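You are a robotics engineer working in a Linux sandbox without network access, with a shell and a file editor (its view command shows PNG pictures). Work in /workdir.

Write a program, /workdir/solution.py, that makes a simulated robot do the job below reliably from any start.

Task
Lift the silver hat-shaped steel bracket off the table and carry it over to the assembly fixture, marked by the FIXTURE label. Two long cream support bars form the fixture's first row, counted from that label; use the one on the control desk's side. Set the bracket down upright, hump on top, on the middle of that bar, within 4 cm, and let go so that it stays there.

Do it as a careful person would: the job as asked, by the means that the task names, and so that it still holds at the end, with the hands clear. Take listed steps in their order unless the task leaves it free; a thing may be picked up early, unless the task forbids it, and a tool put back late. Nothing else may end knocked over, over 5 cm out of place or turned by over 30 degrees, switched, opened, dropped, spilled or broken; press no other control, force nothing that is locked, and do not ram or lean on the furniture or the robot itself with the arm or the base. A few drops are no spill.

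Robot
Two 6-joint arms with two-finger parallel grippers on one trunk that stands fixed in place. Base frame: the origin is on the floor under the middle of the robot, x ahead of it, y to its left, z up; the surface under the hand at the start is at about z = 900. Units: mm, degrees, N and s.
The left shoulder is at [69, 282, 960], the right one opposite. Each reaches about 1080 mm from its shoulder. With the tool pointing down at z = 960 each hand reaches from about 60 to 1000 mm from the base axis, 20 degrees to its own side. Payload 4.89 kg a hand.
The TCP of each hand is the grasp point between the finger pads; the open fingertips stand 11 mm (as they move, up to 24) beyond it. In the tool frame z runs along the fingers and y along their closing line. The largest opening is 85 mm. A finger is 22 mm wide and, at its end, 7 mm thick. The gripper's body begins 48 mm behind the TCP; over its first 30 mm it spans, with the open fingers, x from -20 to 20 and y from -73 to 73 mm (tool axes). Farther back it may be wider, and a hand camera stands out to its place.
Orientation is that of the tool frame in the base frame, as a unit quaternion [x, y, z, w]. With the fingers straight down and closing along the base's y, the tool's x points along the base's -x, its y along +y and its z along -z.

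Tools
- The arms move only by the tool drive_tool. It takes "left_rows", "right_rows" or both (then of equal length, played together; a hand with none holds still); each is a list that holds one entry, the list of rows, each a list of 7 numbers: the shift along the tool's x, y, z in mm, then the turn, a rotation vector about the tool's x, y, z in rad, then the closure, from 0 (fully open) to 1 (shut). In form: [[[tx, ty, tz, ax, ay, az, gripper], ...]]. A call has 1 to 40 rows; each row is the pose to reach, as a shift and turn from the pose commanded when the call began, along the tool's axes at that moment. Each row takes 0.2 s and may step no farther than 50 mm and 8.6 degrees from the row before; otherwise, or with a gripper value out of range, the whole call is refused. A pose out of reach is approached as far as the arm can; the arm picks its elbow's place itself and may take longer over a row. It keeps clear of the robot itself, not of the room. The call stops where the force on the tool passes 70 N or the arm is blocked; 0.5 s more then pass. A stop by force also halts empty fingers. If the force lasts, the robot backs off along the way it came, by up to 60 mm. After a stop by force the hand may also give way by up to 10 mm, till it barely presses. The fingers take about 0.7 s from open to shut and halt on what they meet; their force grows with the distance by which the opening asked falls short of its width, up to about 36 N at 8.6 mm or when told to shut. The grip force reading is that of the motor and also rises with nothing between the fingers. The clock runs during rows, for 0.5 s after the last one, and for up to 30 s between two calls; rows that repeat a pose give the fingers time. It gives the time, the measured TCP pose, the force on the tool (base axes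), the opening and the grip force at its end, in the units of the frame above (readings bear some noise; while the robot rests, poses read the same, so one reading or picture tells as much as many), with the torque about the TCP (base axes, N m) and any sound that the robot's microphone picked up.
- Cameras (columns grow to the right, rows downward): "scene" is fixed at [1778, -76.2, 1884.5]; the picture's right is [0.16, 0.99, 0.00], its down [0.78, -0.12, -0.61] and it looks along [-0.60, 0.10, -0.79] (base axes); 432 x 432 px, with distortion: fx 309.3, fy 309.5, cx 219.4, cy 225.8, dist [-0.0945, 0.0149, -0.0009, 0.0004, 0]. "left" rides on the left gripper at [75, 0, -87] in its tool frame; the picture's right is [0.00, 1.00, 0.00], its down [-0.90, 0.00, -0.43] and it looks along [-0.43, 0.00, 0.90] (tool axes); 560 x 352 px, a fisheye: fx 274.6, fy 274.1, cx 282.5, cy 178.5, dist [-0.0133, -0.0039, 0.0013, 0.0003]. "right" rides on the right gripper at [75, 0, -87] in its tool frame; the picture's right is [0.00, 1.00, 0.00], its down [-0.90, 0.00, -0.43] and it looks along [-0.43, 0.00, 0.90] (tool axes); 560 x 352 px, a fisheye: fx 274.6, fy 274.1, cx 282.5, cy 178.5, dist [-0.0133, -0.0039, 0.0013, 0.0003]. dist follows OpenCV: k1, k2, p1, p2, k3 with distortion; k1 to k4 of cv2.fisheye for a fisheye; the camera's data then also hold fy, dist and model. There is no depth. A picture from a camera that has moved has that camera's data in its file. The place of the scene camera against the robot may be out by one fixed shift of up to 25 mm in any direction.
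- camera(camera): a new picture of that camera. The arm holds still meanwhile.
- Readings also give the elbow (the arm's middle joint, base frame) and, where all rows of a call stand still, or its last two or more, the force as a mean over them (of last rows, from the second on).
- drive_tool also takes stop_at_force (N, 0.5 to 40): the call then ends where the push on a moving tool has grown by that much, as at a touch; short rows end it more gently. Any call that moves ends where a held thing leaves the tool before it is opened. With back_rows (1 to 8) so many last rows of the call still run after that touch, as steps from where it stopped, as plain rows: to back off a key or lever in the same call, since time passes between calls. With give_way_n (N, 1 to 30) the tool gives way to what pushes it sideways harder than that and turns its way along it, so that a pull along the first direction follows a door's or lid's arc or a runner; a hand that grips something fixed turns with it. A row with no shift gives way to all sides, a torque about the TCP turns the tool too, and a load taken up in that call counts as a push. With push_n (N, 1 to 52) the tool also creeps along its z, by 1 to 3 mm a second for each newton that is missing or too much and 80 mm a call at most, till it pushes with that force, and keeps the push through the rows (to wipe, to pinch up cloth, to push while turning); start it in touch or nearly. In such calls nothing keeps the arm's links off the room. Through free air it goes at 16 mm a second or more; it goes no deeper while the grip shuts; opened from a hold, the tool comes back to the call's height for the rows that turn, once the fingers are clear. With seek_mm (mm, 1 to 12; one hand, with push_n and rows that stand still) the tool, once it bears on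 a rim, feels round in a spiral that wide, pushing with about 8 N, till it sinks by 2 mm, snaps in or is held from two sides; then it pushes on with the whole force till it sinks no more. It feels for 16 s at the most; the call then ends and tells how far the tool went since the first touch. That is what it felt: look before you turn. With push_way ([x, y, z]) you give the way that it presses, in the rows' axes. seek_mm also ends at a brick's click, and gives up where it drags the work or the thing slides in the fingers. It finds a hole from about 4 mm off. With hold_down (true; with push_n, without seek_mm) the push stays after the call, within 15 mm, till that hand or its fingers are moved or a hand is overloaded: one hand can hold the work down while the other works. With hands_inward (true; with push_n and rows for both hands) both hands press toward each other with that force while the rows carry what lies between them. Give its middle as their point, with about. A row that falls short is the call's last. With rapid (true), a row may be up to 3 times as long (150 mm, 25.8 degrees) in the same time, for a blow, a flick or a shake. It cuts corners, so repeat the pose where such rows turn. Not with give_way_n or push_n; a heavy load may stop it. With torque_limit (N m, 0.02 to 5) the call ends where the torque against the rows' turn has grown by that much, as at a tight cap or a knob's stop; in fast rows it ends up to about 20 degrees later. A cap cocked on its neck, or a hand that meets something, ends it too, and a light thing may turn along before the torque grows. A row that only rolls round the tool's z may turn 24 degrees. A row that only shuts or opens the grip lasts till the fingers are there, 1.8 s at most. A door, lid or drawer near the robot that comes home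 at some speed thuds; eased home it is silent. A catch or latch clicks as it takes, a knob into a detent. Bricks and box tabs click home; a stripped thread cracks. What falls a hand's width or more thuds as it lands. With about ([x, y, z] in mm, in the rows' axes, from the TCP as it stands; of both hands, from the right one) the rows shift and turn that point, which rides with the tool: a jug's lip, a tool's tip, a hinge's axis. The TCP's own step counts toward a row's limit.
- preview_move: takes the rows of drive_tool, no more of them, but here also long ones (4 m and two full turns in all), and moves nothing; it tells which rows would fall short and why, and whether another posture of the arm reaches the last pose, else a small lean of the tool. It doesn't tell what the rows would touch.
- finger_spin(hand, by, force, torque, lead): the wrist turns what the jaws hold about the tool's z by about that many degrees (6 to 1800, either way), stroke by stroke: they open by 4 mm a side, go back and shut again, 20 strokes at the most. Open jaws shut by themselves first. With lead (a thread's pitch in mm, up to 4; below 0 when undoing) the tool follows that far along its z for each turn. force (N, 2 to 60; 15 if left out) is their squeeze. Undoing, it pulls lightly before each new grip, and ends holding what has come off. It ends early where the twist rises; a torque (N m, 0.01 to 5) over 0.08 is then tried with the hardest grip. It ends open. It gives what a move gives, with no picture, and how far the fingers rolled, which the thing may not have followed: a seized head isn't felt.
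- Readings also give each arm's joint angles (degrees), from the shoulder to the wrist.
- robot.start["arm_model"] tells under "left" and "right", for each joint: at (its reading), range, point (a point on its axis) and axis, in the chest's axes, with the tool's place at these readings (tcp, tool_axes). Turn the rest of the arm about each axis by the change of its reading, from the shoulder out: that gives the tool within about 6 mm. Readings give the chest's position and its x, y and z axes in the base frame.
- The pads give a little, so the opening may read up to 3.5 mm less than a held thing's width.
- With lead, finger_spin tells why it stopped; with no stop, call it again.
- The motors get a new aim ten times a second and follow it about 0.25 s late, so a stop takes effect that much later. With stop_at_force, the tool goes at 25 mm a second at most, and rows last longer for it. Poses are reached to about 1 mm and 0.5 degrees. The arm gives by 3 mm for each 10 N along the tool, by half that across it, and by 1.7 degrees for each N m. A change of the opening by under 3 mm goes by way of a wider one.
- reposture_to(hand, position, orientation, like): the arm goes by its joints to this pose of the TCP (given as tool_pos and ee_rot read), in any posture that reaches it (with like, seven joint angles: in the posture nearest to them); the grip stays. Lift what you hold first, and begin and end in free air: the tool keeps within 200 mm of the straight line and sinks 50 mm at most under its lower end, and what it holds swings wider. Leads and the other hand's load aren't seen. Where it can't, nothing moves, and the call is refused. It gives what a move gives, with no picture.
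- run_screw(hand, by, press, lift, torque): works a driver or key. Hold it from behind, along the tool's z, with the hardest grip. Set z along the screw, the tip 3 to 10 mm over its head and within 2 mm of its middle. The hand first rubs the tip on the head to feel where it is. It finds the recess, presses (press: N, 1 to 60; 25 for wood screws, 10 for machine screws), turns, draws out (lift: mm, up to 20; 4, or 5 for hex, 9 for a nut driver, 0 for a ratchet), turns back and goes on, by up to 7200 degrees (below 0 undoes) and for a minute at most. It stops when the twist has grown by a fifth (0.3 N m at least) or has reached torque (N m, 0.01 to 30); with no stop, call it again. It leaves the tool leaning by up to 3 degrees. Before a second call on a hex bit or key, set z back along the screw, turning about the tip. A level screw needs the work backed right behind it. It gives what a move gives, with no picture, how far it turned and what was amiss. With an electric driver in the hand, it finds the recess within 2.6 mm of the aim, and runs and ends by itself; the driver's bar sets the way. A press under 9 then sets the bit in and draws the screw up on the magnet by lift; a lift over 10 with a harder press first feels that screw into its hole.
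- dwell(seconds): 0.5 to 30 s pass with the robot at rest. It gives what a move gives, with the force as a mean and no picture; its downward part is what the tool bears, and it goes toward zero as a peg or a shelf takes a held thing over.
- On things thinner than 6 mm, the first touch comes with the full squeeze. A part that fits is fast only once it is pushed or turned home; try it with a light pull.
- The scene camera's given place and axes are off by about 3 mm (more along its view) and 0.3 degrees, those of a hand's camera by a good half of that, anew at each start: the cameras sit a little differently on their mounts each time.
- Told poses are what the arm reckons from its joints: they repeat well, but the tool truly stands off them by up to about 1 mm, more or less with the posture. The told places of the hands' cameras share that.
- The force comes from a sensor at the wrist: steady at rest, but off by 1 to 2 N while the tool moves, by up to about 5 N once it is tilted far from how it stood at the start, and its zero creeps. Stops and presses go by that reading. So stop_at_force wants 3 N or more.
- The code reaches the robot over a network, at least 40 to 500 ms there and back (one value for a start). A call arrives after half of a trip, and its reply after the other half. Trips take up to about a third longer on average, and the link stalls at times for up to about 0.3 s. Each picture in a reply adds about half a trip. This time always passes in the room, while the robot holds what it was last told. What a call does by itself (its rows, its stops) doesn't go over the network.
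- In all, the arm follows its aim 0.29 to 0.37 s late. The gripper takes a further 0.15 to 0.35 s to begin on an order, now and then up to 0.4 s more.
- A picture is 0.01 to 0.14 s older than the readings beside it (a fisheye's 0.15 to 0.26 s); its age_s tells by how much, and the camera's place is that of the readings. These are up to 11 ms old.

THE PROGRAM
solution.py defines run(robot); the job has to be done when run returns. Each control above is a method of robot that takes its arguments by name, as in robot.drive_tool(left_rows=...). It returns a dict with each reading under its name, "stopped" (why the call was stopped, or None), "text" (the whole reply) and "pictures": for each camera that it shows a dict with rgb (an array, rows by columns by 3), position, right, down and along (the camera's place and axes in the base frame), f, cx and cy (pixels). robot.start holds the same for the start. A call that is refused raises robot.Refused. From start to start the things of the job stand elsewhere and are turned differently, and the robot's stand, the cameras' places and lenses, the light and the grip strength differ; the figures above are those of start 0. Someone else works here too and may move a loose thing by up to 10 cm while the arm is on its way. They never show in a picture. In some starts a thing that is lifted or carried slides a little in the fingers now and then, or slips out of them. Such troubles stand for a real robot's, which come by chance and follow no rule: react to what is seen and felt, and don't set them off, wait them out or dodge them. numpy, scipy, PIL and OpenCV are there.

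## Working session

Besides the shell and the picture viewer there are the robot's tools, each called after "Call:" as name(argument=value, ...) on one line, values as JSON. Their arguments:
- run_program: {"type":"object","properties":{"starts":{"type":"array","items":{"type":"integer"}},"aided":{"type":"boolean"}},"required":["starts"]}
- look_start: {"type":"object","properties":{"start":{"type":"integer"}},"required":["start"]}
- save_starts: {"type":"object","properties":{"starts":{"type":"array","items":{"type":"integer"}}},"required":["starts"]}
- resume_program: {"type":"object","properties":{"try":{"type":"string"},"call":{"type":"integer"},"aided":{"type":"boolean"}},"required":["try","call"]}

Start 0 reads:
clock: 0.0
left_tool_pos: [466.6, 310.9, 1249.7]
left_ee_rot: [0.0, 1.0, 0.0, 0.0]
left_wrist_force: [0.0, 0.0, 0.0]
left_ft_torque: [0.0, 0.0, 0.0]
left_finger_gap: 85.2
left_grasp_force: 0.0
left_joint angles: [-3.6, -10.3, 0.0, 83.4, 73.2, 90.0, -3.5]
left_elbow: [-16.2, 408.0, 1378.1]
right_tool_pos: [456.8, -127.8, 1182.7]
right_ee_rot: [0.001, 1.0, -0.001, -0.001]
right_wrist_force: [0.0, 0.0, 0.0]
right_ft_torque: [0.0, 0.0, 0.0]
right_finger_gap: 85.2
right_grasp_force: 0.0
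right_joint angles: [20.6, -2.1, 0.0, 86.2, 84.1, 90.1, 20.7]
right_elbow: [43.1, -419.1, 1384.7]
chest position: [-0.0, 0.1, 960.0]
chest axes: [[1.0, 0.0, 0.0], [0.0, 1.0, 0.0], [0.0, 0.0, 1.0]]
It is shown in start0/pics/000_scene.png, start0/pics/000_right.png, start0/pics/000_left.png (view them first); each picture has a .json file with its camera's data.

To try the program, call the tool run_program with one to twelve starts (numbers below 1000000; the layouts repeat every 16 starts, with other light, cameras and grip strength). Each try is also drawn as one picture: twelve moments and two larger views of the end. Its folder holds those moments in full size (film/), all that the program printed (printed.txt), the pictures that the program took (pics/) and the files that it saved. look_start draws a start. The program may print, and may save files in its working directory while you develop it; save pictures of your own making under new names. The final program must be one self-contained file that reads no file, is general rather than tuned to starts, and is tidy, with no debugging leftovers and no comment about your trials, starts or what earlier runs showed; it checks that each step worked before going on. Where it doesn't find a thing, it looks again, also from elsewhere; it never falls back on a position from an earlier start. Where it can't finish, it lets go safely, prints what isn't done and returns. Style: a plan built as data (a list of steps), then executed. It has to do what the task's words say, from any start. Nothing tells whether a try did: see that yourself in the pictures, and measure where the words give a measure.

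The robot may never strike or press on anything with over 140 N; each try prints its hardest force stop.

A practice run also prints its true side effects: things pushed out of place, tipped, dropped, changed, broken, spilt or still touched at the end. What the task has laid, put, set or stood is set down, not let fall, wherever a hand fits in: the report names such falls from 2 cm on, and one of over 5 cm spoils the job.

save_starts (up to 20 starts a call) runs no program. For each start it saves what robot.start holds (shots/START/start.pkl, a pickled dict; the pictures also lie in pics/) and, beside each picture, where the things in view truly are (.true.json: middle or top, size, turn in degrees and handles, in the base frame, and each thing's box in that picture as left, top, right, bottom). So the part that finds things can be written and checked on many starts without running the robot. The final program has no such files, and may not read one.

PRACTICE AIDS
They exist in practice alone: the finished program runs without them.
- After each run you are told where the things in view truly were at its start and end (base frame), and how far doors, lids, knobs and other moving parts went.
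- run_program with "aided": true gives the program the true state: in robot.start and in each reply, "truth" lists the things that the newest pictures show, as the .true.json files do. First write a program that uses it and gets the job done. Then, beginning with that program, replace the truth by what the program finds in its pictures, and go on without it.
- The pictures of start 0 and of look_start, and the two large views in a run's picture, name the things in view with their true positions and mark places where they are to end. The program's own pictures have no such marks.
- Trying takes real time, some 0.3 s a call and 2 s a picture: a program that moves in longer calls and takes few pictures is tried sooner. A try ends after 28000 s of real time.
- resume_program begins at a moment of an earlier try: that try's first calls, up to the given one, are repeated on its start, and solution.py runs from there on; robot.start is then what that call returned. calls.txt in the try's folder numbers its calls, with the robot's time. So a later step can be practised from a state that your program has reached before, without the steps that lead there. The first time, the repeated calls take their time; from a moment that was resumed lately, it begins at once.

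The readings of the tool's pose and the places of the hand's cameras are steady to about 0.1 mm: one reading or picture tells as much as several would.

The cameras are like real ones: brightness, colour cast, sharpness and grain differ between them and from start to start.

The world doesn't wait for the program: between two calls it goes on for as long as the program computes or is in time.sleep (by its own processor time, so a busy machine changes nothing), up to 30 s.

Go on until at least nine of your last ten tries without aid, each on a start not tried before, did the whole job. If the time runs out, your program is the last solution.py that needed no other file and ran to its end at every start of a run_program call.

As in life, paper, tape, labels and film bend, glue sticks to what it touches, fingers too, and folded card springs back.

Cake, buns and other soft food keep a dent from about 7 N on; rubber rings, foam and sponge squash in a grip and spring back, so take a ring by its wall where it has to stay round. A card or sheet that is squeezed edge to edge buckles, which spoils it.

```bash
cd /workdir; ls -laR . | head -50; cat start0/pics/*.json
```

```text
.:
total 16
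drwxr-xr-x  4 agent agent 4096 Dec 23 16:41 .
drwxr-xr-x 22 root  root  4096 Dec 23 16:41 ..
drwxr-xr-x  2 agent agent 4096 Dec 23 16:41 pics
drwxr-xr-x  3 agent agent 4096 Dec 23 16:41 start0

./pics:
total 8
drwxr-xr-x 2 agent agent 4096 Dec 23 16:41 .
drwxr-xr-x 4 agent agent 4096 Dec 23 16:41 ..

./start0:
total 12
drwxr-xr-x 3 agent agent 4096 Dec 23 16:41 .
drwxr-xr-x 4 agent agent 4096 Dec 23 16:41 ..
drwxr-xr-x 2 agent agent 4096 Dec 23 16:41 pics

./start0/pics:
total 896
drwxr-xr-x 2 agent agent   4096 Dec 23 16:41 .
drwxr-xr-x 3 agent agent   4096 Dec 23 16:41 ..
-rw-r--r-- 1 agent agent    270 Jan  1  1970 000_left.json
-rw-r--r-- 1 agent agent 315506 Jan  1  1970 000_left.png
-rw-r--r-- 1 agent agent    273 Jan  1  1970 000_right.json
-rw-r--r-- 1 agent agent 283459 Jan  1  1970 000_right.png
-rw-r--r-- 1 agent agent    274 Jan  1  1970 000_scene.json
-rw-r--r-- 1 agent agent 286906 Jan  1  1970 000_scene.png
{"position": [392.1, 311.3, 1337.5], "right": [-0.0001, 1.0, -0.0011], "down": [0.9033, 0.0005, 0.429], "along": [0.429, -0.0009, -0.9033], "f": 274.6, "cx": 282.5, "cy": 178.5, "fy": 274.1, "dist": [-0.0133, -0.0039, 0.0013, 0.0003], "model": "fisheye", "age_s": 0.198}{"position": [381.5, -127.3, 1270.2], "right": [0.0024, 1.0, -0.0022], "down": [0.9038, -0.0012, 0.4279], "along": [0.4278, -0.0029, -0.9038], "f": 274.6, "cx": 282.5, "cy": 178.5, "fy": 274.1, "dist": [-0.0133, -0.0039, 0.0013, 0.0003], "model": "fisheye", "age_s": 0.233}{"position": [1778.0, -76.2, 1884.5], "right": [0.1575, 0.9875, 0.0], "down": [0.782, -0.1247, -0.6107], "along": [-0.6031, 0.0962, -0.7918], "f": 309.3, "cx": 219.4, "cy": 225.8, "fy": 309.5, "dist": [-0.0945, 0.0149, -0.0009, 0.0004, 0], "model": "radial", "age_s": 0.101}
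```

View /workdir/start0/pics/000_scene.png

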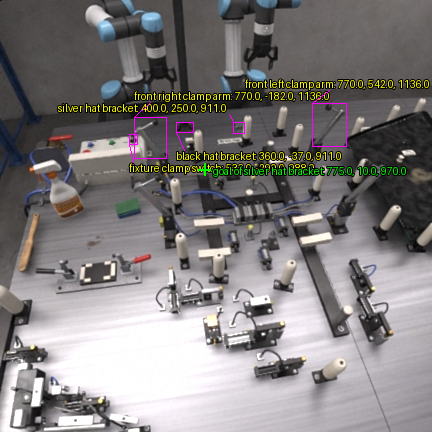

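View /workdir/start0/pics/000_right.png

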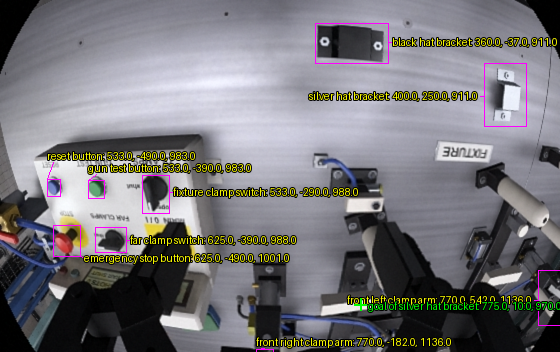

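View /workdir/start0/pics/000_left.png

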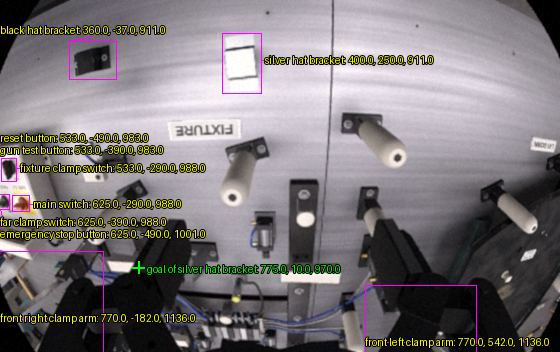

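Call:
save_starts(starts=[0,1,2,3,4,5,6,7,8,9,10,11,12,13,14,15])

```text
shots/0: start.pkl, pics/000_scene.true.json, pics/000_right.true.json, pics/000_left.true.json
shots/1: start.pkl, pics/000_scene.true.json, pics/000_right.true.json, pics/000_left.true.json
shots/2: start.pkl, pics/000_scene.true.json, pics/000_right.true.json, pics/000_left.true.json
shots/3: start.pkl, pics/000_scene.true.json, pics/000_right.true.json, pics/000_left.true.json
shots/4: start.pkl, pics/000_scene.true.json, pics/000_right.true.json, pics/000_left.true.json
shots/5: start.pkl, pics/000_scene.true.json, pics/000_right.true.json, pics/000_left.true.json
shots/6: start.pkl, pics/000_scene.true.json, pics/000_right.true.json, pics/000_left.true.json
shots/7: start.pkl, pics/000_scene.true.json, pics/000_right.true.json, pics/000_left.true.json
shots/8: start.pkl, pics/000_scene.true.json, pics/000_right.true.json, pics/000_left.true.json
shots/9: start.pkl, pics/000_scene.true.json, pics/000_right.true.json, pics/000_left.true.json
shots/10: start.pkl, pics/000_scene.true.json, pics/000_right.true.json, pics/000_left.true.json
shots/11: start.pkl, pics/000_scene.true.json, pics/000_right.true.json, pics/000_left.true.json
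shots/12: start.pkl, pics/000_scene.true.json, pics/000_right.true.json, pics/000_left.true.json
shots/13: start.pkl, pics/000_scene.true.json, pics/000_right.true.json, pics/000_left.true.json
shots/14: start.pkl, pics/000_scene.true.json, pics/000_right.true.json, pics/000_left.true.json
shots/15: start.pkl, pics/000_scene.true.json, pics/000_right.true.json, pics/000_left.true.json
```

```bash
cd /workdir; ls -R shots/0; cat shots/0/pics/*.true.json; python3 -c "
import pickle
d=pickle.load(open('shots/0/start.pkl','rb'))
for k,v in d.items():
    if k=='pictures':
        for c,p in v.items(): print(c,{a:(b if a!='rgb' else b.shape) for a,b in p.items()})
    else: print(k,repr(v))
"; nproc; python3 -c "import cv2,scipy,numpy;print(cv2.__version__,scipy.__version__,numpy.__version__)"
```

```text
shots/0:
pics
start.pkl

shots/0/pics:
000_left.json
000_left.png
000_left.true.json
000_right.json
000_right.png
000_right.true.json
000_scene.json
000_scene.png
000_scene.true.json
{"time_s": 0.0, "things": [{"name": "silver hat bracket", "centre": [400.0, 250.0, 911.0], "size": [90.0, 44.0, 22.0], "yaw": 5.0, "tilt": 0, "foot_top_z": [900.0, 922.0], "box": [222, 33, 261, 93]}, {"name": "assembly fixture", "top": [1070.0, 180.0, 970.0], "size": [550.0, 1110.0], "yaw": -90.0}, {"name": "fixture clamp switch", "centre": [533.0, -290.0, 988.0], "handles": [[533.0, -290.0, 995.0]], "moves": "turns", "axis": [0.0, 0.0, -1.0], "pivot": [533.0, -290.0, 976.0], "now": 0.0, "shut_open": [0.0, 90.0], "box": [1, 158, 16, 181]}, {"name": "black hat bracket", "centre": [360.0, -37.0, 911.0], "size": [90.0, 44.0, 22.0], "yaw": -90.0, "tilt": 0, "foot_top_z": [900.0, 922.0], "box": [69, 41, 116, 79]}, {"name": "main switch", "centre": [625.0, -290.0, 988.0], "handles": [[625.0, -290.0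, 995.0]], "moves": "turns", "axis": [0.0, 0.0, -1.0], "pivot": [625.0, -290.0, 976.0], "now": 90.0, "shut_open": [0.0, 90.0], "box": [12, 195, 29, 211]}, {"name": "front right clamp arm", "centre": [770.0, -182.0, 1136.0], "moves": "turns", "axis": [1.0, 0.0, 0.0], "pivot": [770.0, -150.0, 1048.0], "now": 115.0, "shut_open": [0.0, 115.0], "box": [-6, 251, 103, 383]}, {"name": "gun test button", "centre": [533.0, -390.0, 983.0], "handles": [[533.0, -390.0, 988.0]], "moves": "slides", "axis": [0.0, 0.0, -1.0], "now": -0.0, "shut_open": [0.0, 4.0], "box": [-11, 163, -4, 174]}, {"name": "far clamp switch", "centre": [625.0, -390.0, 988.0], "handles": [[625.0, -390.0, 995.0]], "moves": "turns", "axis": [0.0, 0.0, -1.0], "pivot": [625.0, -390.0, 976.0], "now": 90.0, "shut_open": [0.0, 90.0], "box": [-5, 194, 9, 209]}, {"name": "front left clamp arm", "centre": [770.0, 542.0, 1136.0], "moves": "turns", "axis": [-1.0, 0.0, 0.0], "pivot": [770.0, 510.0, 1048.0], "now": 115.0, "shut_open": [0.0, 115.0], "box": [365, 285, 476, 407]}, {"name": "reset button", "centre": [533.0, -490.0, 983.0], "handles": [[533.0, -490.0, 988.0]], "moves": "slides", "axis": [0.0, 0.0, -1.0], "now": -0.0, "shut_open": [0.0, 4.0], "box": [-23, 164, -18, 174]}, {"name": "emergency stop button", "centre": [625.0, -490.0, 1001.0], "handles": [[625.0, -490.0, 1010.0]], "moves": "slides", "axis": [0.0, 0.0, -1.0], "now": 0.0, "shut_open": [0.0, 8.0], "box": [-21, 195, -7, 213]}]}{"time_s": 0.0, "things": [{"name": "silver hat bracket", "centre": [400.0, 250.0, 911.0], "size": [90.0, 44.0, 22.0], "yaw": 5.0, "tilt": 0, "foot_top_z": [900.0, 922.0], "box": [484, 63, 526, 126]}, {"name": "assembly fixture", "top": [1070.0, 180.0, 970.0], "size": [550.0, 1110.0], "yaw": -90.0}, {"name": "fixture clamp switch",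 "centre": [533.0, -290.0, 988.0], "handles": [[533.0, -290.0, 995.0]], "moves": "turns", "axis": [0.0, 0.0, -1.0], "pivot": [533.0, -290.0, 976.0], "now": 0.0, "shut_open": [0.0, 90.0], "box": [142, 175, 169, 213]}, {"name": "black hat bracket", "centre": [360.0, -37.0, 911.0], "size": [90.0, 44.0, 22.0], "yaw": -90.0, "tilt": 0, "foot_top_z": [900.0, 922.0], "box": [315, 23, 388, 63]}, {"name": "main switch", "centre": [625.0, -290.0, 988.0], "handles": [[625.0, -290.0, 995.0]], "moves": "turns", "axis": [0.0, 0.0, -1.0], "pivot": [625.0, -290.0, 976.0], "now": 90.0, "shut_open": [0.0, 90.0]}, {"name": "front right clamp arm", "centre": [770.0, -182.0, 1136.0], "moves": "turns", "axis": [1.0, 0.0, 0.0], "pivot": [770.0, -150.0, 1048.0], "now": 115.0, "shut_open": [0.0, 115.0], "box": [256, 349, 273, 353]}, {"name": "gun test button", "centre": [533.0, -390.0, 983.0], "handles": [[533.0, -390.0, 988.0]], "moves": "slides", "axis": [0.0, 0.0, -1.0], "now": -0.0, "shut_open": [0.0, 4.0], "box": [88, 180, 104, 198]}, {"name": "far clamp switch", "centre": [625.0, -390.0, 988.0], "handles": [[625.0, -390.0, 995.0]], "moves": "turns", "axis": [0.0, 0.0, -1.0], "pivot": [625.0, -390.0, 976.0], "now": 90.0, "shut_open": [0.0, 90.0], "box": [95, 227, 126, 252]}, {"name": "front left clamp arm", "centre": [770.0, 542.0, 1136.0], "moves": "turns", "axis": [-1.0, 0.0, 0.0], "pivot": [770.0, 510.0, 1048.0], "now": 115.0, "shut_open": [0.0, 115.0], "box": [538, 270, 578, 325]}, {"name": "reset button", "centre": [533.0, -490.0, 983.0], "handles": [[533.0, -490.0, 988.0]], "moves": "slides", "axis": [0.0, 0.0, -1.0], "now": -0.0, "shut_open": [0.0, 4.0], "box": [47, 179, 60, 196]}, {"name": "emergency stop button", "centre": [625.0, -490.0, 1001.0], "handles": [[625.0, -490.0, 1010.0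]], "moves": "slides", "axis": [0.0, 0.0, -1.0], "now": 0.0, "shut_open": [0.0, 8.0], "box": [53, 225, 80, 256]}]}{"time_s": 0.0, "things": [{"name": "silver hat bracket", "centre": [400.0, 250.0, 911.0], "size": [90.0, 44.0, 22.0], "yaw": 5.0, "tilt": 0, "foot_top_z": [900.0, 922.0], "box": [233, 122, 244, 133]}, {"name": "assembly fixture", "top": [1070.0, 180.0, 970.0], "size": [550.0, 1110.0], "yaw": -90.0}, {"name": "fixture clamp switch", "centre": [533.0, -290.0, 988.0], "handles": [[533.0, -290.0, 995.0]], "moves": "turns", "axis": [0.0, 0.0, -1.0], "pivot": [533.0, -290.0, 976.0], "now": 0.0, "shut_open": [0.0, 90.0], "box": [129, 134, 137, 144]}, {"name": "black hat bracket", "centre": [360.0, -37.0, 911.0], "size": [90.0, 44.0, 22.0], "yaw": -90.0, "tilt": 0, "foot_top_z": [900.0, 922.0], "box": [176, 122, 193, 132]}, {"name": "main switch", "centre": [625.0, -290.0, 988.0], "handles": [[625.0, -290.0, 995.0]], "moves": "turns", "axis": [0.0, 0.0, -1.0], "pivot": [625.0, -290.0, 976.0], "now": 90.0, "shut_open": [0.0, 90.0]}, {"name": "front right clamp arm", "centre": [770.0, -182.0, 1136.0], "moves": "turns", "axis": [1.0, 0.0, 0.0], "pivot": [770.0, -150.0, 1048.0], "now": 115.0, "shut_open": [0.0, 115.0], "box": [134, 117, 166, 158]}, {"name": "gun test button", "centre": [533.0, -390.0, 983.0], "handles": [[533.0, -390.0, 988.0]], "moves": "slides", "axis": [0.0, 0.0, -1.0], "now": -0.0, "shut_open": [0.0, 4.0]}, {"name": "far clamp switch", "centre": [625.0, -390.0, 988.0], "handles": [[625.0, -390.0, 995.0]], "moves": "turns", "axis": [0.0, 0.0, -1.0], "pivot": [625.0, -390.0, 976.0], "now": 90.0, "shut_open": [0.0, 90.0]}, {"name": "front left clamp arm", "centre": [770.0, 542.0, 1136.0], "moves": "turns", "axis": [-1.0, 0.0, 0.0], "pivot": [770.0, 510.0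, 1048.0], "now": 115.0, "shut_open": [0.0, 115.0], "box": [312, 103, 346, 146]}, {"name": "reset button", "centre": [533.0, -490.0, 983.0], "handles": [[533.0, -490.0, 988.0]], "moves": "slides", "axis": [0.0, 0.0, -1.0], "now": -0.0, "shut_open": [0.0, 4.0]}, {"name": "emergency stop button", "centre": [625.0, -490.0, 1001.0], "handles": [[625.0, -490.0, 1010.0]], "moves": "slides", "axis": [0.0, 0.0, -1.0], "now": 0.0, "shut_open": [0.0, 8.0]}]}stopped None
text 'clock: 0.0\nleft_tool_pos: [466.6, 310.9, 1249.7]\nleft_ee_rot: [0.0, 1.0, 0.0, 0.0]\nleft_wrist_force: [0.0, 0.0, 0.0]\nleft_ft_torque: [0.0, 0.0, 0.0]\nleft_finger_gap: 85.2\nleft_grasp_force: 0.0\nleft_joint angles: [-3.6, -10.3, 0.0, 83.4, 73.2, 90.0, -3.5]\nleft_elbow: [-16.2, 408.0, 1378.1]\nright_tool_pos: [456.8, -127.8, 1182.7]\nright_ee_rot: [0.001, 1.0, -0.001, -0.001]\nright_wrist_force: [0.0, 0.0, 0.0]\nright_ft_torque: [0.0, 0.0, 0.0]\nright_finger_gap: 85.2\nright_grasp_force: 0.0\nright_joint angles: [20.6, -2.1, 0.0, 86.2, 84.1, 90.1, 20.7]\nright_elbow: [43.1, -419.1, 1384.7]\nchest position: [-0.0, 0.1, 960.0]\nchest axes: [[1.0, 0.0, 0.0], [0.0, 1.0, 0.0], [0.0, 0.0, 1.0]]'
clock 0.0
left_tool_pos [466.6, 310.9, 1249.7]
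left_ee_rot [0.0, 1.0, 0.0, 0.0]
left_wrist_force [0.0, 0.0, 0.0]
left_ft_torque [0.0, 0.0, 0.0]
left_finger_gap 85.2
left_grasp_force 0.0
left_joint angles [-3.6, -10.3, 0.0, 83.4, 73.2, 90.0, -3.5]
left_elbow [-16.2, 408.0, 1378.1]
right_tool_pos [456.8, -127.8, 1182.7]
right_ee_rot [0.001, 1.0, -0.001, -0.001]
right_wrist_force [0.0, 0.0, 0.0]
right_ft_torque [0.0, 0.0, 0.0]
right_finger_gap 85.2
right_grasp_force 0.0
right_joint angles [20.6, -2.1, 0.0, 86.2, 84.1, 90.1, 20.7]
right_elbow [43.1, -419.1, 1384.7]
chest position [-0.0, 0.1, 960.0]
chest axes [[1.0, 0.0, 0.0], [0.0, 1.0, 0.0], [0.0, 0.0, 1.0]]
scene {'position': array([1778. ,  -76.2, 1884.5]), 'right': array([0.1575, 0.9875, 0.    ]), 'down': array([ 0.782 , -0.1247, -0.6107]), 'along': array([-0.6031,  0.0962, -0.7918]), 'f': 309.3, 'cx': 219.4, 'cy': 225.8, 'fy': 309.5, 'dist': array([-0.0945,  0.0149, -0.0009,  0.0004,  0.    ]), 'model': 'radial', 'age_s': 0.101, 'rgb': (432, 432, 3)}
right {'position': array([ 381.5, -127.3, 1270.2]), 'right': array([ 0.0024,  1.    , -0.0022]), 'down': array([ 0.9038, -0.0012,  0.4279]), 'along': array([ 0.4278, -0.0029, -0.9038]), 'f': 274.6, 'cx': 282.5, 'cy': 178.5, 'fy': 274.1, 'dist': array([-0.0133, -0.0039,  0.0013,  0.0003]), 'model': 'fisheye', 'age_s': 0.233, 'rgb': (352, 560, 3)}
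left {'position': array([ 392.1,  311.3, 1337.5]), 'right': array([-1.0e-04,  1.0e+00, -1.1e-03]), 'down': array([9.033e-01, 5.000e-04, 4.290e-01]), 'along': array([ 4.290e-01, -9.000e-04, -9.033e-01]), 'f': 274.6, 'cx': 282.5, 'cy': 178.5, 'fy': 274.1, 'dist': array([-0.0133, -0.0039,  0.0013,  0.0003]), 'model': 'fisheye', 'age_s': 0.198, 'rgb': (352, 560, 3)}
arm_model {'left': {'at': [-3.56, -10.31, 0.0, 83.45, 73.16, 89.97, -3.51], 'range': [[-170.0, 170.0], [-95.0, 112.0], [0.0, 0.0], [2.0, 164.0], [-66.0, 273.0], [-170.0, 170.0], [-175.0, 175.0]], 'point': [[60.0, 420.0, 0.0], [68.6, 282.3, 0.0], [68.6, 282.3, 0.0], [-15.5, 408.3, 418.1], [358.9, 431.6, 531.9], [366.8, 304.8, 531.9], [466.6, 311.0, 431.9]], 'axis': [[0.0, 0.0, -1.0], [-0.062, 0.9981, 0.0], [0.0, 0.0, 0.0], [-0.062, 0.9981, 0.0], [0.062, -0.9981, 0.0], [0.9981, 0.062, 0.0005], [-0.0006, 0.0005, 1.0]], 'slides': [False, False, False, False, False, False, False], 'tcp': [466.7, 310.9, 289.9], 'tool_axes': [[-1.0, -0.0009, -0.0006], [-0.0009, 1.0, -0.0005], [0.0006, -0.0005, -1.0]]}, 'right': {'at': [20.61, -2.05, 0.0, 86.2, 84.06, 90.06, 20.68], 'range': [[-170.0, 170.0], [-95.0, 112.0], [0.0, 0.0], [2.0, 164.0], [-66.0, 273.0], [-170.0, 170.0], [-175.0, 175.0]], 'point': [[60.0, -420.0, 0.0], [11.4, -290.8, 0.0], [11.4, -290.8, 0.0], [43.3, -418.8, 424.7], [408.3, -281.5, 464.7], [363.6, -162.6, 464.7], [457.1, -127.6, 364.6]], 'axis': [[0.0, 0.0, 1.0], [-0.3521, 0.936, 0.0], [0.0, 0.0, 0.0], [-0.3521, 0.936, 0.0], [0.3521, -0.936, 0.0], [-0.936, -0.3521, 0.0015], [-0.001, -0.0016, -1.0]], 'slides': [False, False, False, False, False, False, False], 'tcp': [456.9, -127.8, 222.5], 'tool_axes': [[-1.0, 0.0012, 0.001], [0.0012, 1.0, -0.0016], [-0.001, -0.0016, -1.0]]}}
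2
4.12.0 1.16.1 2.3.5
```

```bash
cd /workdir; cat > summ.py <<'E'
import pickle,json,sys
for s in map(int,sys.argv[1:]):
    d=pickle.load(open(f'shots/{s}/start.pkl','rb'))
    T={}
    for c in ['scene','left','right']:
        for t in json.load(open(f'shots/{s}/pics/000_{c}.true.json'))['things']: T.setdefault(t['name'],t)
    print(s,'L',d['left_tool_pos'],'R',d['right_tool_pos'],'cam',d['pictures']['scene']['position'],d['pictures']['scene']['f'],d['pictures']['left']['f'], d['chest position'])
    for n,t in T.items():
        if 'bracket' in n or 'assembly' in n or 'main sw' in n or 'clamp arm' in n: print('    ',n,t.get('centre',t.get('top')),t.get('size'),t.get('yaw'),t.get('now'))
    print('    ',[n for n in T if not ('bracket' in n or 'assembly' in n or 'switch' in n or 'button' in n or 'clamp arm' in n)])
E
python3 summ.py $(seq 0 15)
python3 -c "
from PIL import Image
for c,(w,h),n in [('scene',(432,432),4),('left',(560,352),3),('right',(560,352),3)]:
    im=Image.new('RGB',(w*n,h*((16+n-1)//n)))
    for s in range(16):
        im.paste(Image.open(f'shots/{s}/pics/000_{c}.png'),((s%n)*w,(s//n)*h))
    im.save(f'm_{c}.png')
"
```

```text
0 L [466.6, 310.9, 1249.7] R [456.8, -127.8, 1182.7] cam [1778.   -76.2 1884.5] 309.3 274.6 [-0.0, 0.1, 960.0]
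     silver hat bracket [400.0, 250.0, 911.0] [90.0, 44.0, 22.0] 5.0 None
     assembly fixture [1070.0, 180.0, 970.0] [550.0, 1110.0] -90.0 None
     black hat bracket [360.0, -37.0, 911.0] [90.0, 44.0, 22.0] -90.0 None
     main switch [625.0, -290.0, 988.0] None None 90.0
     front right clamp arm [770.0, -182.0, 1136.0] None None 115.0
     front left clamp arm [770.0, 542.0, 1136.0] None None 115.0
     []
1 L [473.5, 300.2, 1193.2] R [378.9, -82.6, 1242.2] cam [1616.1 -496.8 1829.6] 345.2 274.6 [0.2, -0.0, 960.0]
     silver hat bracket [297.0, 197.0, 911.0] [90.0, 44.0, 22.0] -76.0 None
     assembly fixture [1070.0, 180.0, 970.0] [550.0, 1110.0] -90.0 None
     black hat bracket [360.0, -60.0, 911.0] [90.0, 44.0, 22.0] -90.0 None
     front left clamp arm [770.0, 542.0, 1136.0] None None 115.0
     main switch [625.0, -290.0, 988.0] None None 90.0
     front right clamp arm [770.0, -182.0, 1136.0] None None 115.0
     []
2 L [372.7, 107.4, 1253.0] R [568.7, -363.3, 1193.6] cam [1525.6 -363.1 1990.7] 301.3 274.6 [0.0, 0.0, 959.9]
     silver hat bracket [401.0, -93.0, 911.0] [90.0, 44.0, 22.0] -91.0 None
     assembly fixture [1020.0, 80.0, 970.0] [550.0, 1110.0] -90.0 None
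     front right clamp arm [720.0, -283.0, 1136.0] None None 115.0
     main switch [575.0, -390.0, 988.0] None None 90.0
     black hat bracket [369.0, -220.0, 911.0] [90.0, 44.0, 22.0] -90.0 None
     ['air valve lever', 'sponge', 'degreaser bottle']
3 L [531.8, 176.9, 1191.2] R [435.4, -188.5, 1236.6] cam [1639.7 -316.9 1909.4] 308.0 274.6 [-0.1, -0.0, 960.0]
     silver hat bracket [303.0, -37.0, 911.0] [90.0, 44.0, 22.0] -115.0 None
     assembly fixture [1020.0, 130.0, 970.0] [550.0, 1110.0] -90.0 None
     front right clamp arm [720.0, -232.0, 1136.0] None None 115.0
     main switch [575.0, -340.0, 988.0] None None 90.0
     black hat bracket [310.0, -237.0, 911.0] [90.0, 44.0, 22.0] -90.0 None
     front left clamp arm [720.0, 492.0, 1136.0] None None 115.0
     []
4 L [457.3, 125.0, 1230.9] R [511.0, -230.5, 1189.5] cam [1322.4  963.1 1825.8] 310.1 274.6 [-0.1, -0.1, 960.1]
     silver hat bracket [225.0, 8.0, 911.0] [90.0, 44.0, 22.0] -108.0 None
     assembly fixture [1020.0, 130.0, 970.0] [550.0, 1110.0] -90.0 None
     front right clamp arm [720.0, -233.0, 1136.0] None None 115.0
     main switch [575.0, -340.0, 988.0] None None 90.0
     black hat bracket [310.0, -243.0, 911.0] [90.0, 44.0, 22.0] -90.0 None
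     ['air valve lever']
5 L [445.5, 164.6, 1223.4] R [510.2, -232.3, 1157.0] cam [1709.7  274.3 1927.9] 351.0 274.6 [-0.0, -0.1, 959.9]
     silver hat bracket [218.0, -16.0, 911.0] [90.0, 44.0, 22.0] 44.0 None
     assembly fixture [1020.0, 130.0, 970.0] [550.0, 1110.0] -90.0 None
     front right clamp arm [720.0, -233.0, 1136.0] None None 115.0
     main switch [575.0, -340.0, 988.0] None None 90.0
     black hat bracket [310.0, -54.0, 911.0] [90.0, 44.0, 22.0] -90.0 None
     front left clamp arm [720.0, 492.0, 1136.0] None None 115.0
     ['air valve lever', 'sponge']
6 L [550.0, 261.7, 1198.5] R [446.8, -158.6, 1239.9] cam [1284.5 1079.3 1763.8] 312.3 274.6 [0.1, -0.0, 960.0]
     silver hat bracket [273.0, 104.0, 911.0] [90.0, 44.0, 22.0] -61.0 None
     assembly fixture [1020.0, 180.0, 970.0] [550.0, 1110.0] -90.0 None
     front right clamp arm [720.0, -183.0, 1136.0] None None 115.0
     main switch [575.0, -290.0, 988.0] None None 90.0
     front left clamp arm [720.0, 542.0, 1136.0] None None 115.0
     black hat bracket [384.0, -120.0, 911.0] [90.0, 44.0, 22.0] -90.0 None
     []
7 L [505.8, 241.6, 1162.4] R [599.2, -271.9, 1159.2] cam [1697.   344.3 1873.9] 382.3 274.6 [0.0, -0.1, 960.1]
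     silver hat bracket [414.0, 7.0, 911.0] [90.0, 44.0, 22.0] 149.0 None
     assembly fixture [1020.0, 130.0, 970.0] [550.0, 1110.0] -90.0 None
     front right clamp arm [720.0, -233.0, 1136.0] None None 115.0
     main switch [575.0, -340.0, 988.0] None None 90.0
     front left clamp arm [720.0, 492.0, 1136.0] None None 115.0
     middle right clamp arm [1020.0, -233.0, 1136.0] None None 115.0
     black hat bracket [310.0, -39.0, 911.0] [90.0, 44.0, 22.0] -90.0 None
     ['sponge', 'air valve lever', 'degreaser bottle', 'degreaser bottle trigger']
8 L [379.4, 82.3, 1216.9] R [545.7, -407.5, 1201.2] cam [1025.6  676.5 2029.4] 317.9 274.6 [0.2, -0.0, 960.2]
     silver hat bracket [408.0, -255.0, 911.0] [90.0, 44.0, 22.0] 76.0 None
     assembly fixture [1020.0, 130.0, 970.0] [550.0, 1110.0] -90.0 None
     main switch [575.0, -340.0, 988.0] None None 90.0
     front right clamp arm [720.0, -233.0, 1136.0] None None 115.0
     black hat bracket [310.0, -289.0, 911.0] [90.0, 44.0, 22.0] -90.0 None
     ['air valve lever', 'gauge needle', 'degreaser bottle trigger', 'degreaser bottle', 'sponge']
9 L [452.9, 140.8, 1192.7] R [426.3, -206.4, 1255.7] cam [1604.6  786.  1772.1] 326.0 274.6 [-0.1, -0.1, 959.9]
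     silver hat bracket [205.0, -54.0, 911.0] [90.0, 44.0, 22.0] -138.0 None
     assembly fixture [1020.0, 130.0, 970.0] [550.0, 1110.0] -90.0 None
     front right clamp arm [720.0, -233.0, 1136.0] None None 115.0
     main switch [575.0, -340.0, 988.0] None None 90.0
     black hat bracket [310.0, -304.0, 911.0] [90.0, 44.0, 22.0] -90.0 None
     front left clamp arm [720.0, 492.0, 1136.0] None None 115.0
     []
10 L [437.0, 183.1, 1246.2] R [507.6, -237.9, 1169.6] cam [1865.2  368.4 1655.9] 378.7 274.6 [-0.0, -0.1, 959.9]
     silver hat bracket [370.0, 76.0, 911.0] [90.0, 44.0, 22.0] -39.0 None
     assembly fixture [1020.0, 130.0, 970.0] [550.0, 1110.0] -90.0 None
     front right clamp arm [720.0, -233.0, 1136.0] None None 115.0
     main switch [575.0, -340.0, 988.0] None None 90.0
     black hat bracket [310.0, -32.0, 911.0] [90.0, 44.0, 22.0] -90.0 None
     front left clamp arm [720.0, 492.0, 1136.0] None None 115.0
     ['air valve lever', 'sponge']
11 L [457.4, 126.0, 1179.0] R [587.5, -283.5, 1167.7] cam [1904.6 -570.2 2022.8] 440.8 274.6 [-0.1, -0.0, 959.9]
     silver hat bracket [355.0, -81.0, 911.0] [90.0, 44.0, 22.0] 161.0 None
     assembly fixture [1020.0, 130.0, 970.0] [550.0, 1110.0] -90.0 None
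     front right clamp arm [720.0, -233.0, 1136.0] None None 115.0
     main switch [575.0, -340.0, 988.0] None None 90.0
     middle right clamp arm [1020.0, -233.0, 1136.0] None None 115.0
     ['sponge', 'air valve lever', 'degreaser bottle', 'degreaser bottle trigger']
12 L [486.8, 277.9, 1226.9] R [514.5, -222.1, 1172.8] cam [1285.4 1037.7 2273.1] 399.4 274.6 [0.1, -0.0, 960.0]
     silver hat bracket [511.0, -34.0, 911.0] [90.0, 44.0, 22.0] -75.0 None
     assembly fixture [1120.0, 230.0, 970.0] [550.0, 1110.0] -90.0 None
     main switch [675.0, -240.0, 988.0] None None 90.0
     black hat bracket [410.0, -133.0, 911.0] [90.0, 44.0, 22.0] -90.0 None
     front right clamp arm [820.0, -133.0, 1136.0] None None 115.0
     ['air valve lever', 'gauge needle']
13 L [560.6, 260.2, 1180.6] R [504.2, -245.0, 1166.7] cam [1772.5 -411.5 1690.5] 342.6 274.6 [0.1, -0.0, 959.9]
     silver hat bracket [263.0, 1.0, 911.0] [90.0, 44.0, 22.0] -96.0 None
     assembly fixture [1020.0, 130.0, 970.0] [550.0, 1110.0] -90.0 None
     main switch [575.0, -340.0, 988.0] None None 90.0
     front right clamp arm [720.0, -233.0, 1136.0] None None 115.0
     front left clamp arm [720.0, 492.0, 1136.0] None None 115.0
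     black hat bracket [310.0, -127.0, 911.0] [90.0, 44.0, 22.0] -90.0 None
     ['air valve lever', 'sponge']
14 L [538.3, 278.9, 1181.9] R [531.8, -176.7, 1183.9] cam [1743.5   15.5 1899. ] 309.5 274.6 [0.1, 0.0, 960.0]
     silver hat bracket [240.0, -1.0, 911.0] [90.0, 44.0, 22.0] -129.0 None
     assembly fixture [1020.0, 180.0, 970.0] [550.0, 1110.0] -90.0 None
     front right clamp arm [720.0, -182.0, 1136.0] None None 115.0
     main switch [575.0, -290.0, 988.0] None None 90.0
     black hat bracket [385.0, -120.0, 911.0] [90.0, 44.0, 22.0] -90.0 None
     front left clamp arm [720.0, 542.0, 1136.0] None None 115.0
     ['air valve lever', 'sponge']
15 L [452.9, 140.2, 1214.4] R [494.7, -263.4, 1172.4] cam [1225.7 -583.9 2061.3] 339.1 274.6 [0.1, 0.0, 959.9]
     silver hat bracket [322.0, 53.0, 911.0] [90.0, 44.0, 22.0] -168.0 None
     assembly fixture [1020.0, 80.0, 970.0] [550.0, 1110.0] -90.0 None
     front right clamp arm [720.0, -282.0, 1136.0] None None 115.0
     main switch [575.0, -390.0, 988.0] None None 90.0
     black hat bracket [388.0, -220.0, 911.0] [90.0, 44.0, 22.0] -90.0 None
     front left clamp arm [720.0, 442.0, 1136.0] None None 115.0
     ['air valve lever']
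```

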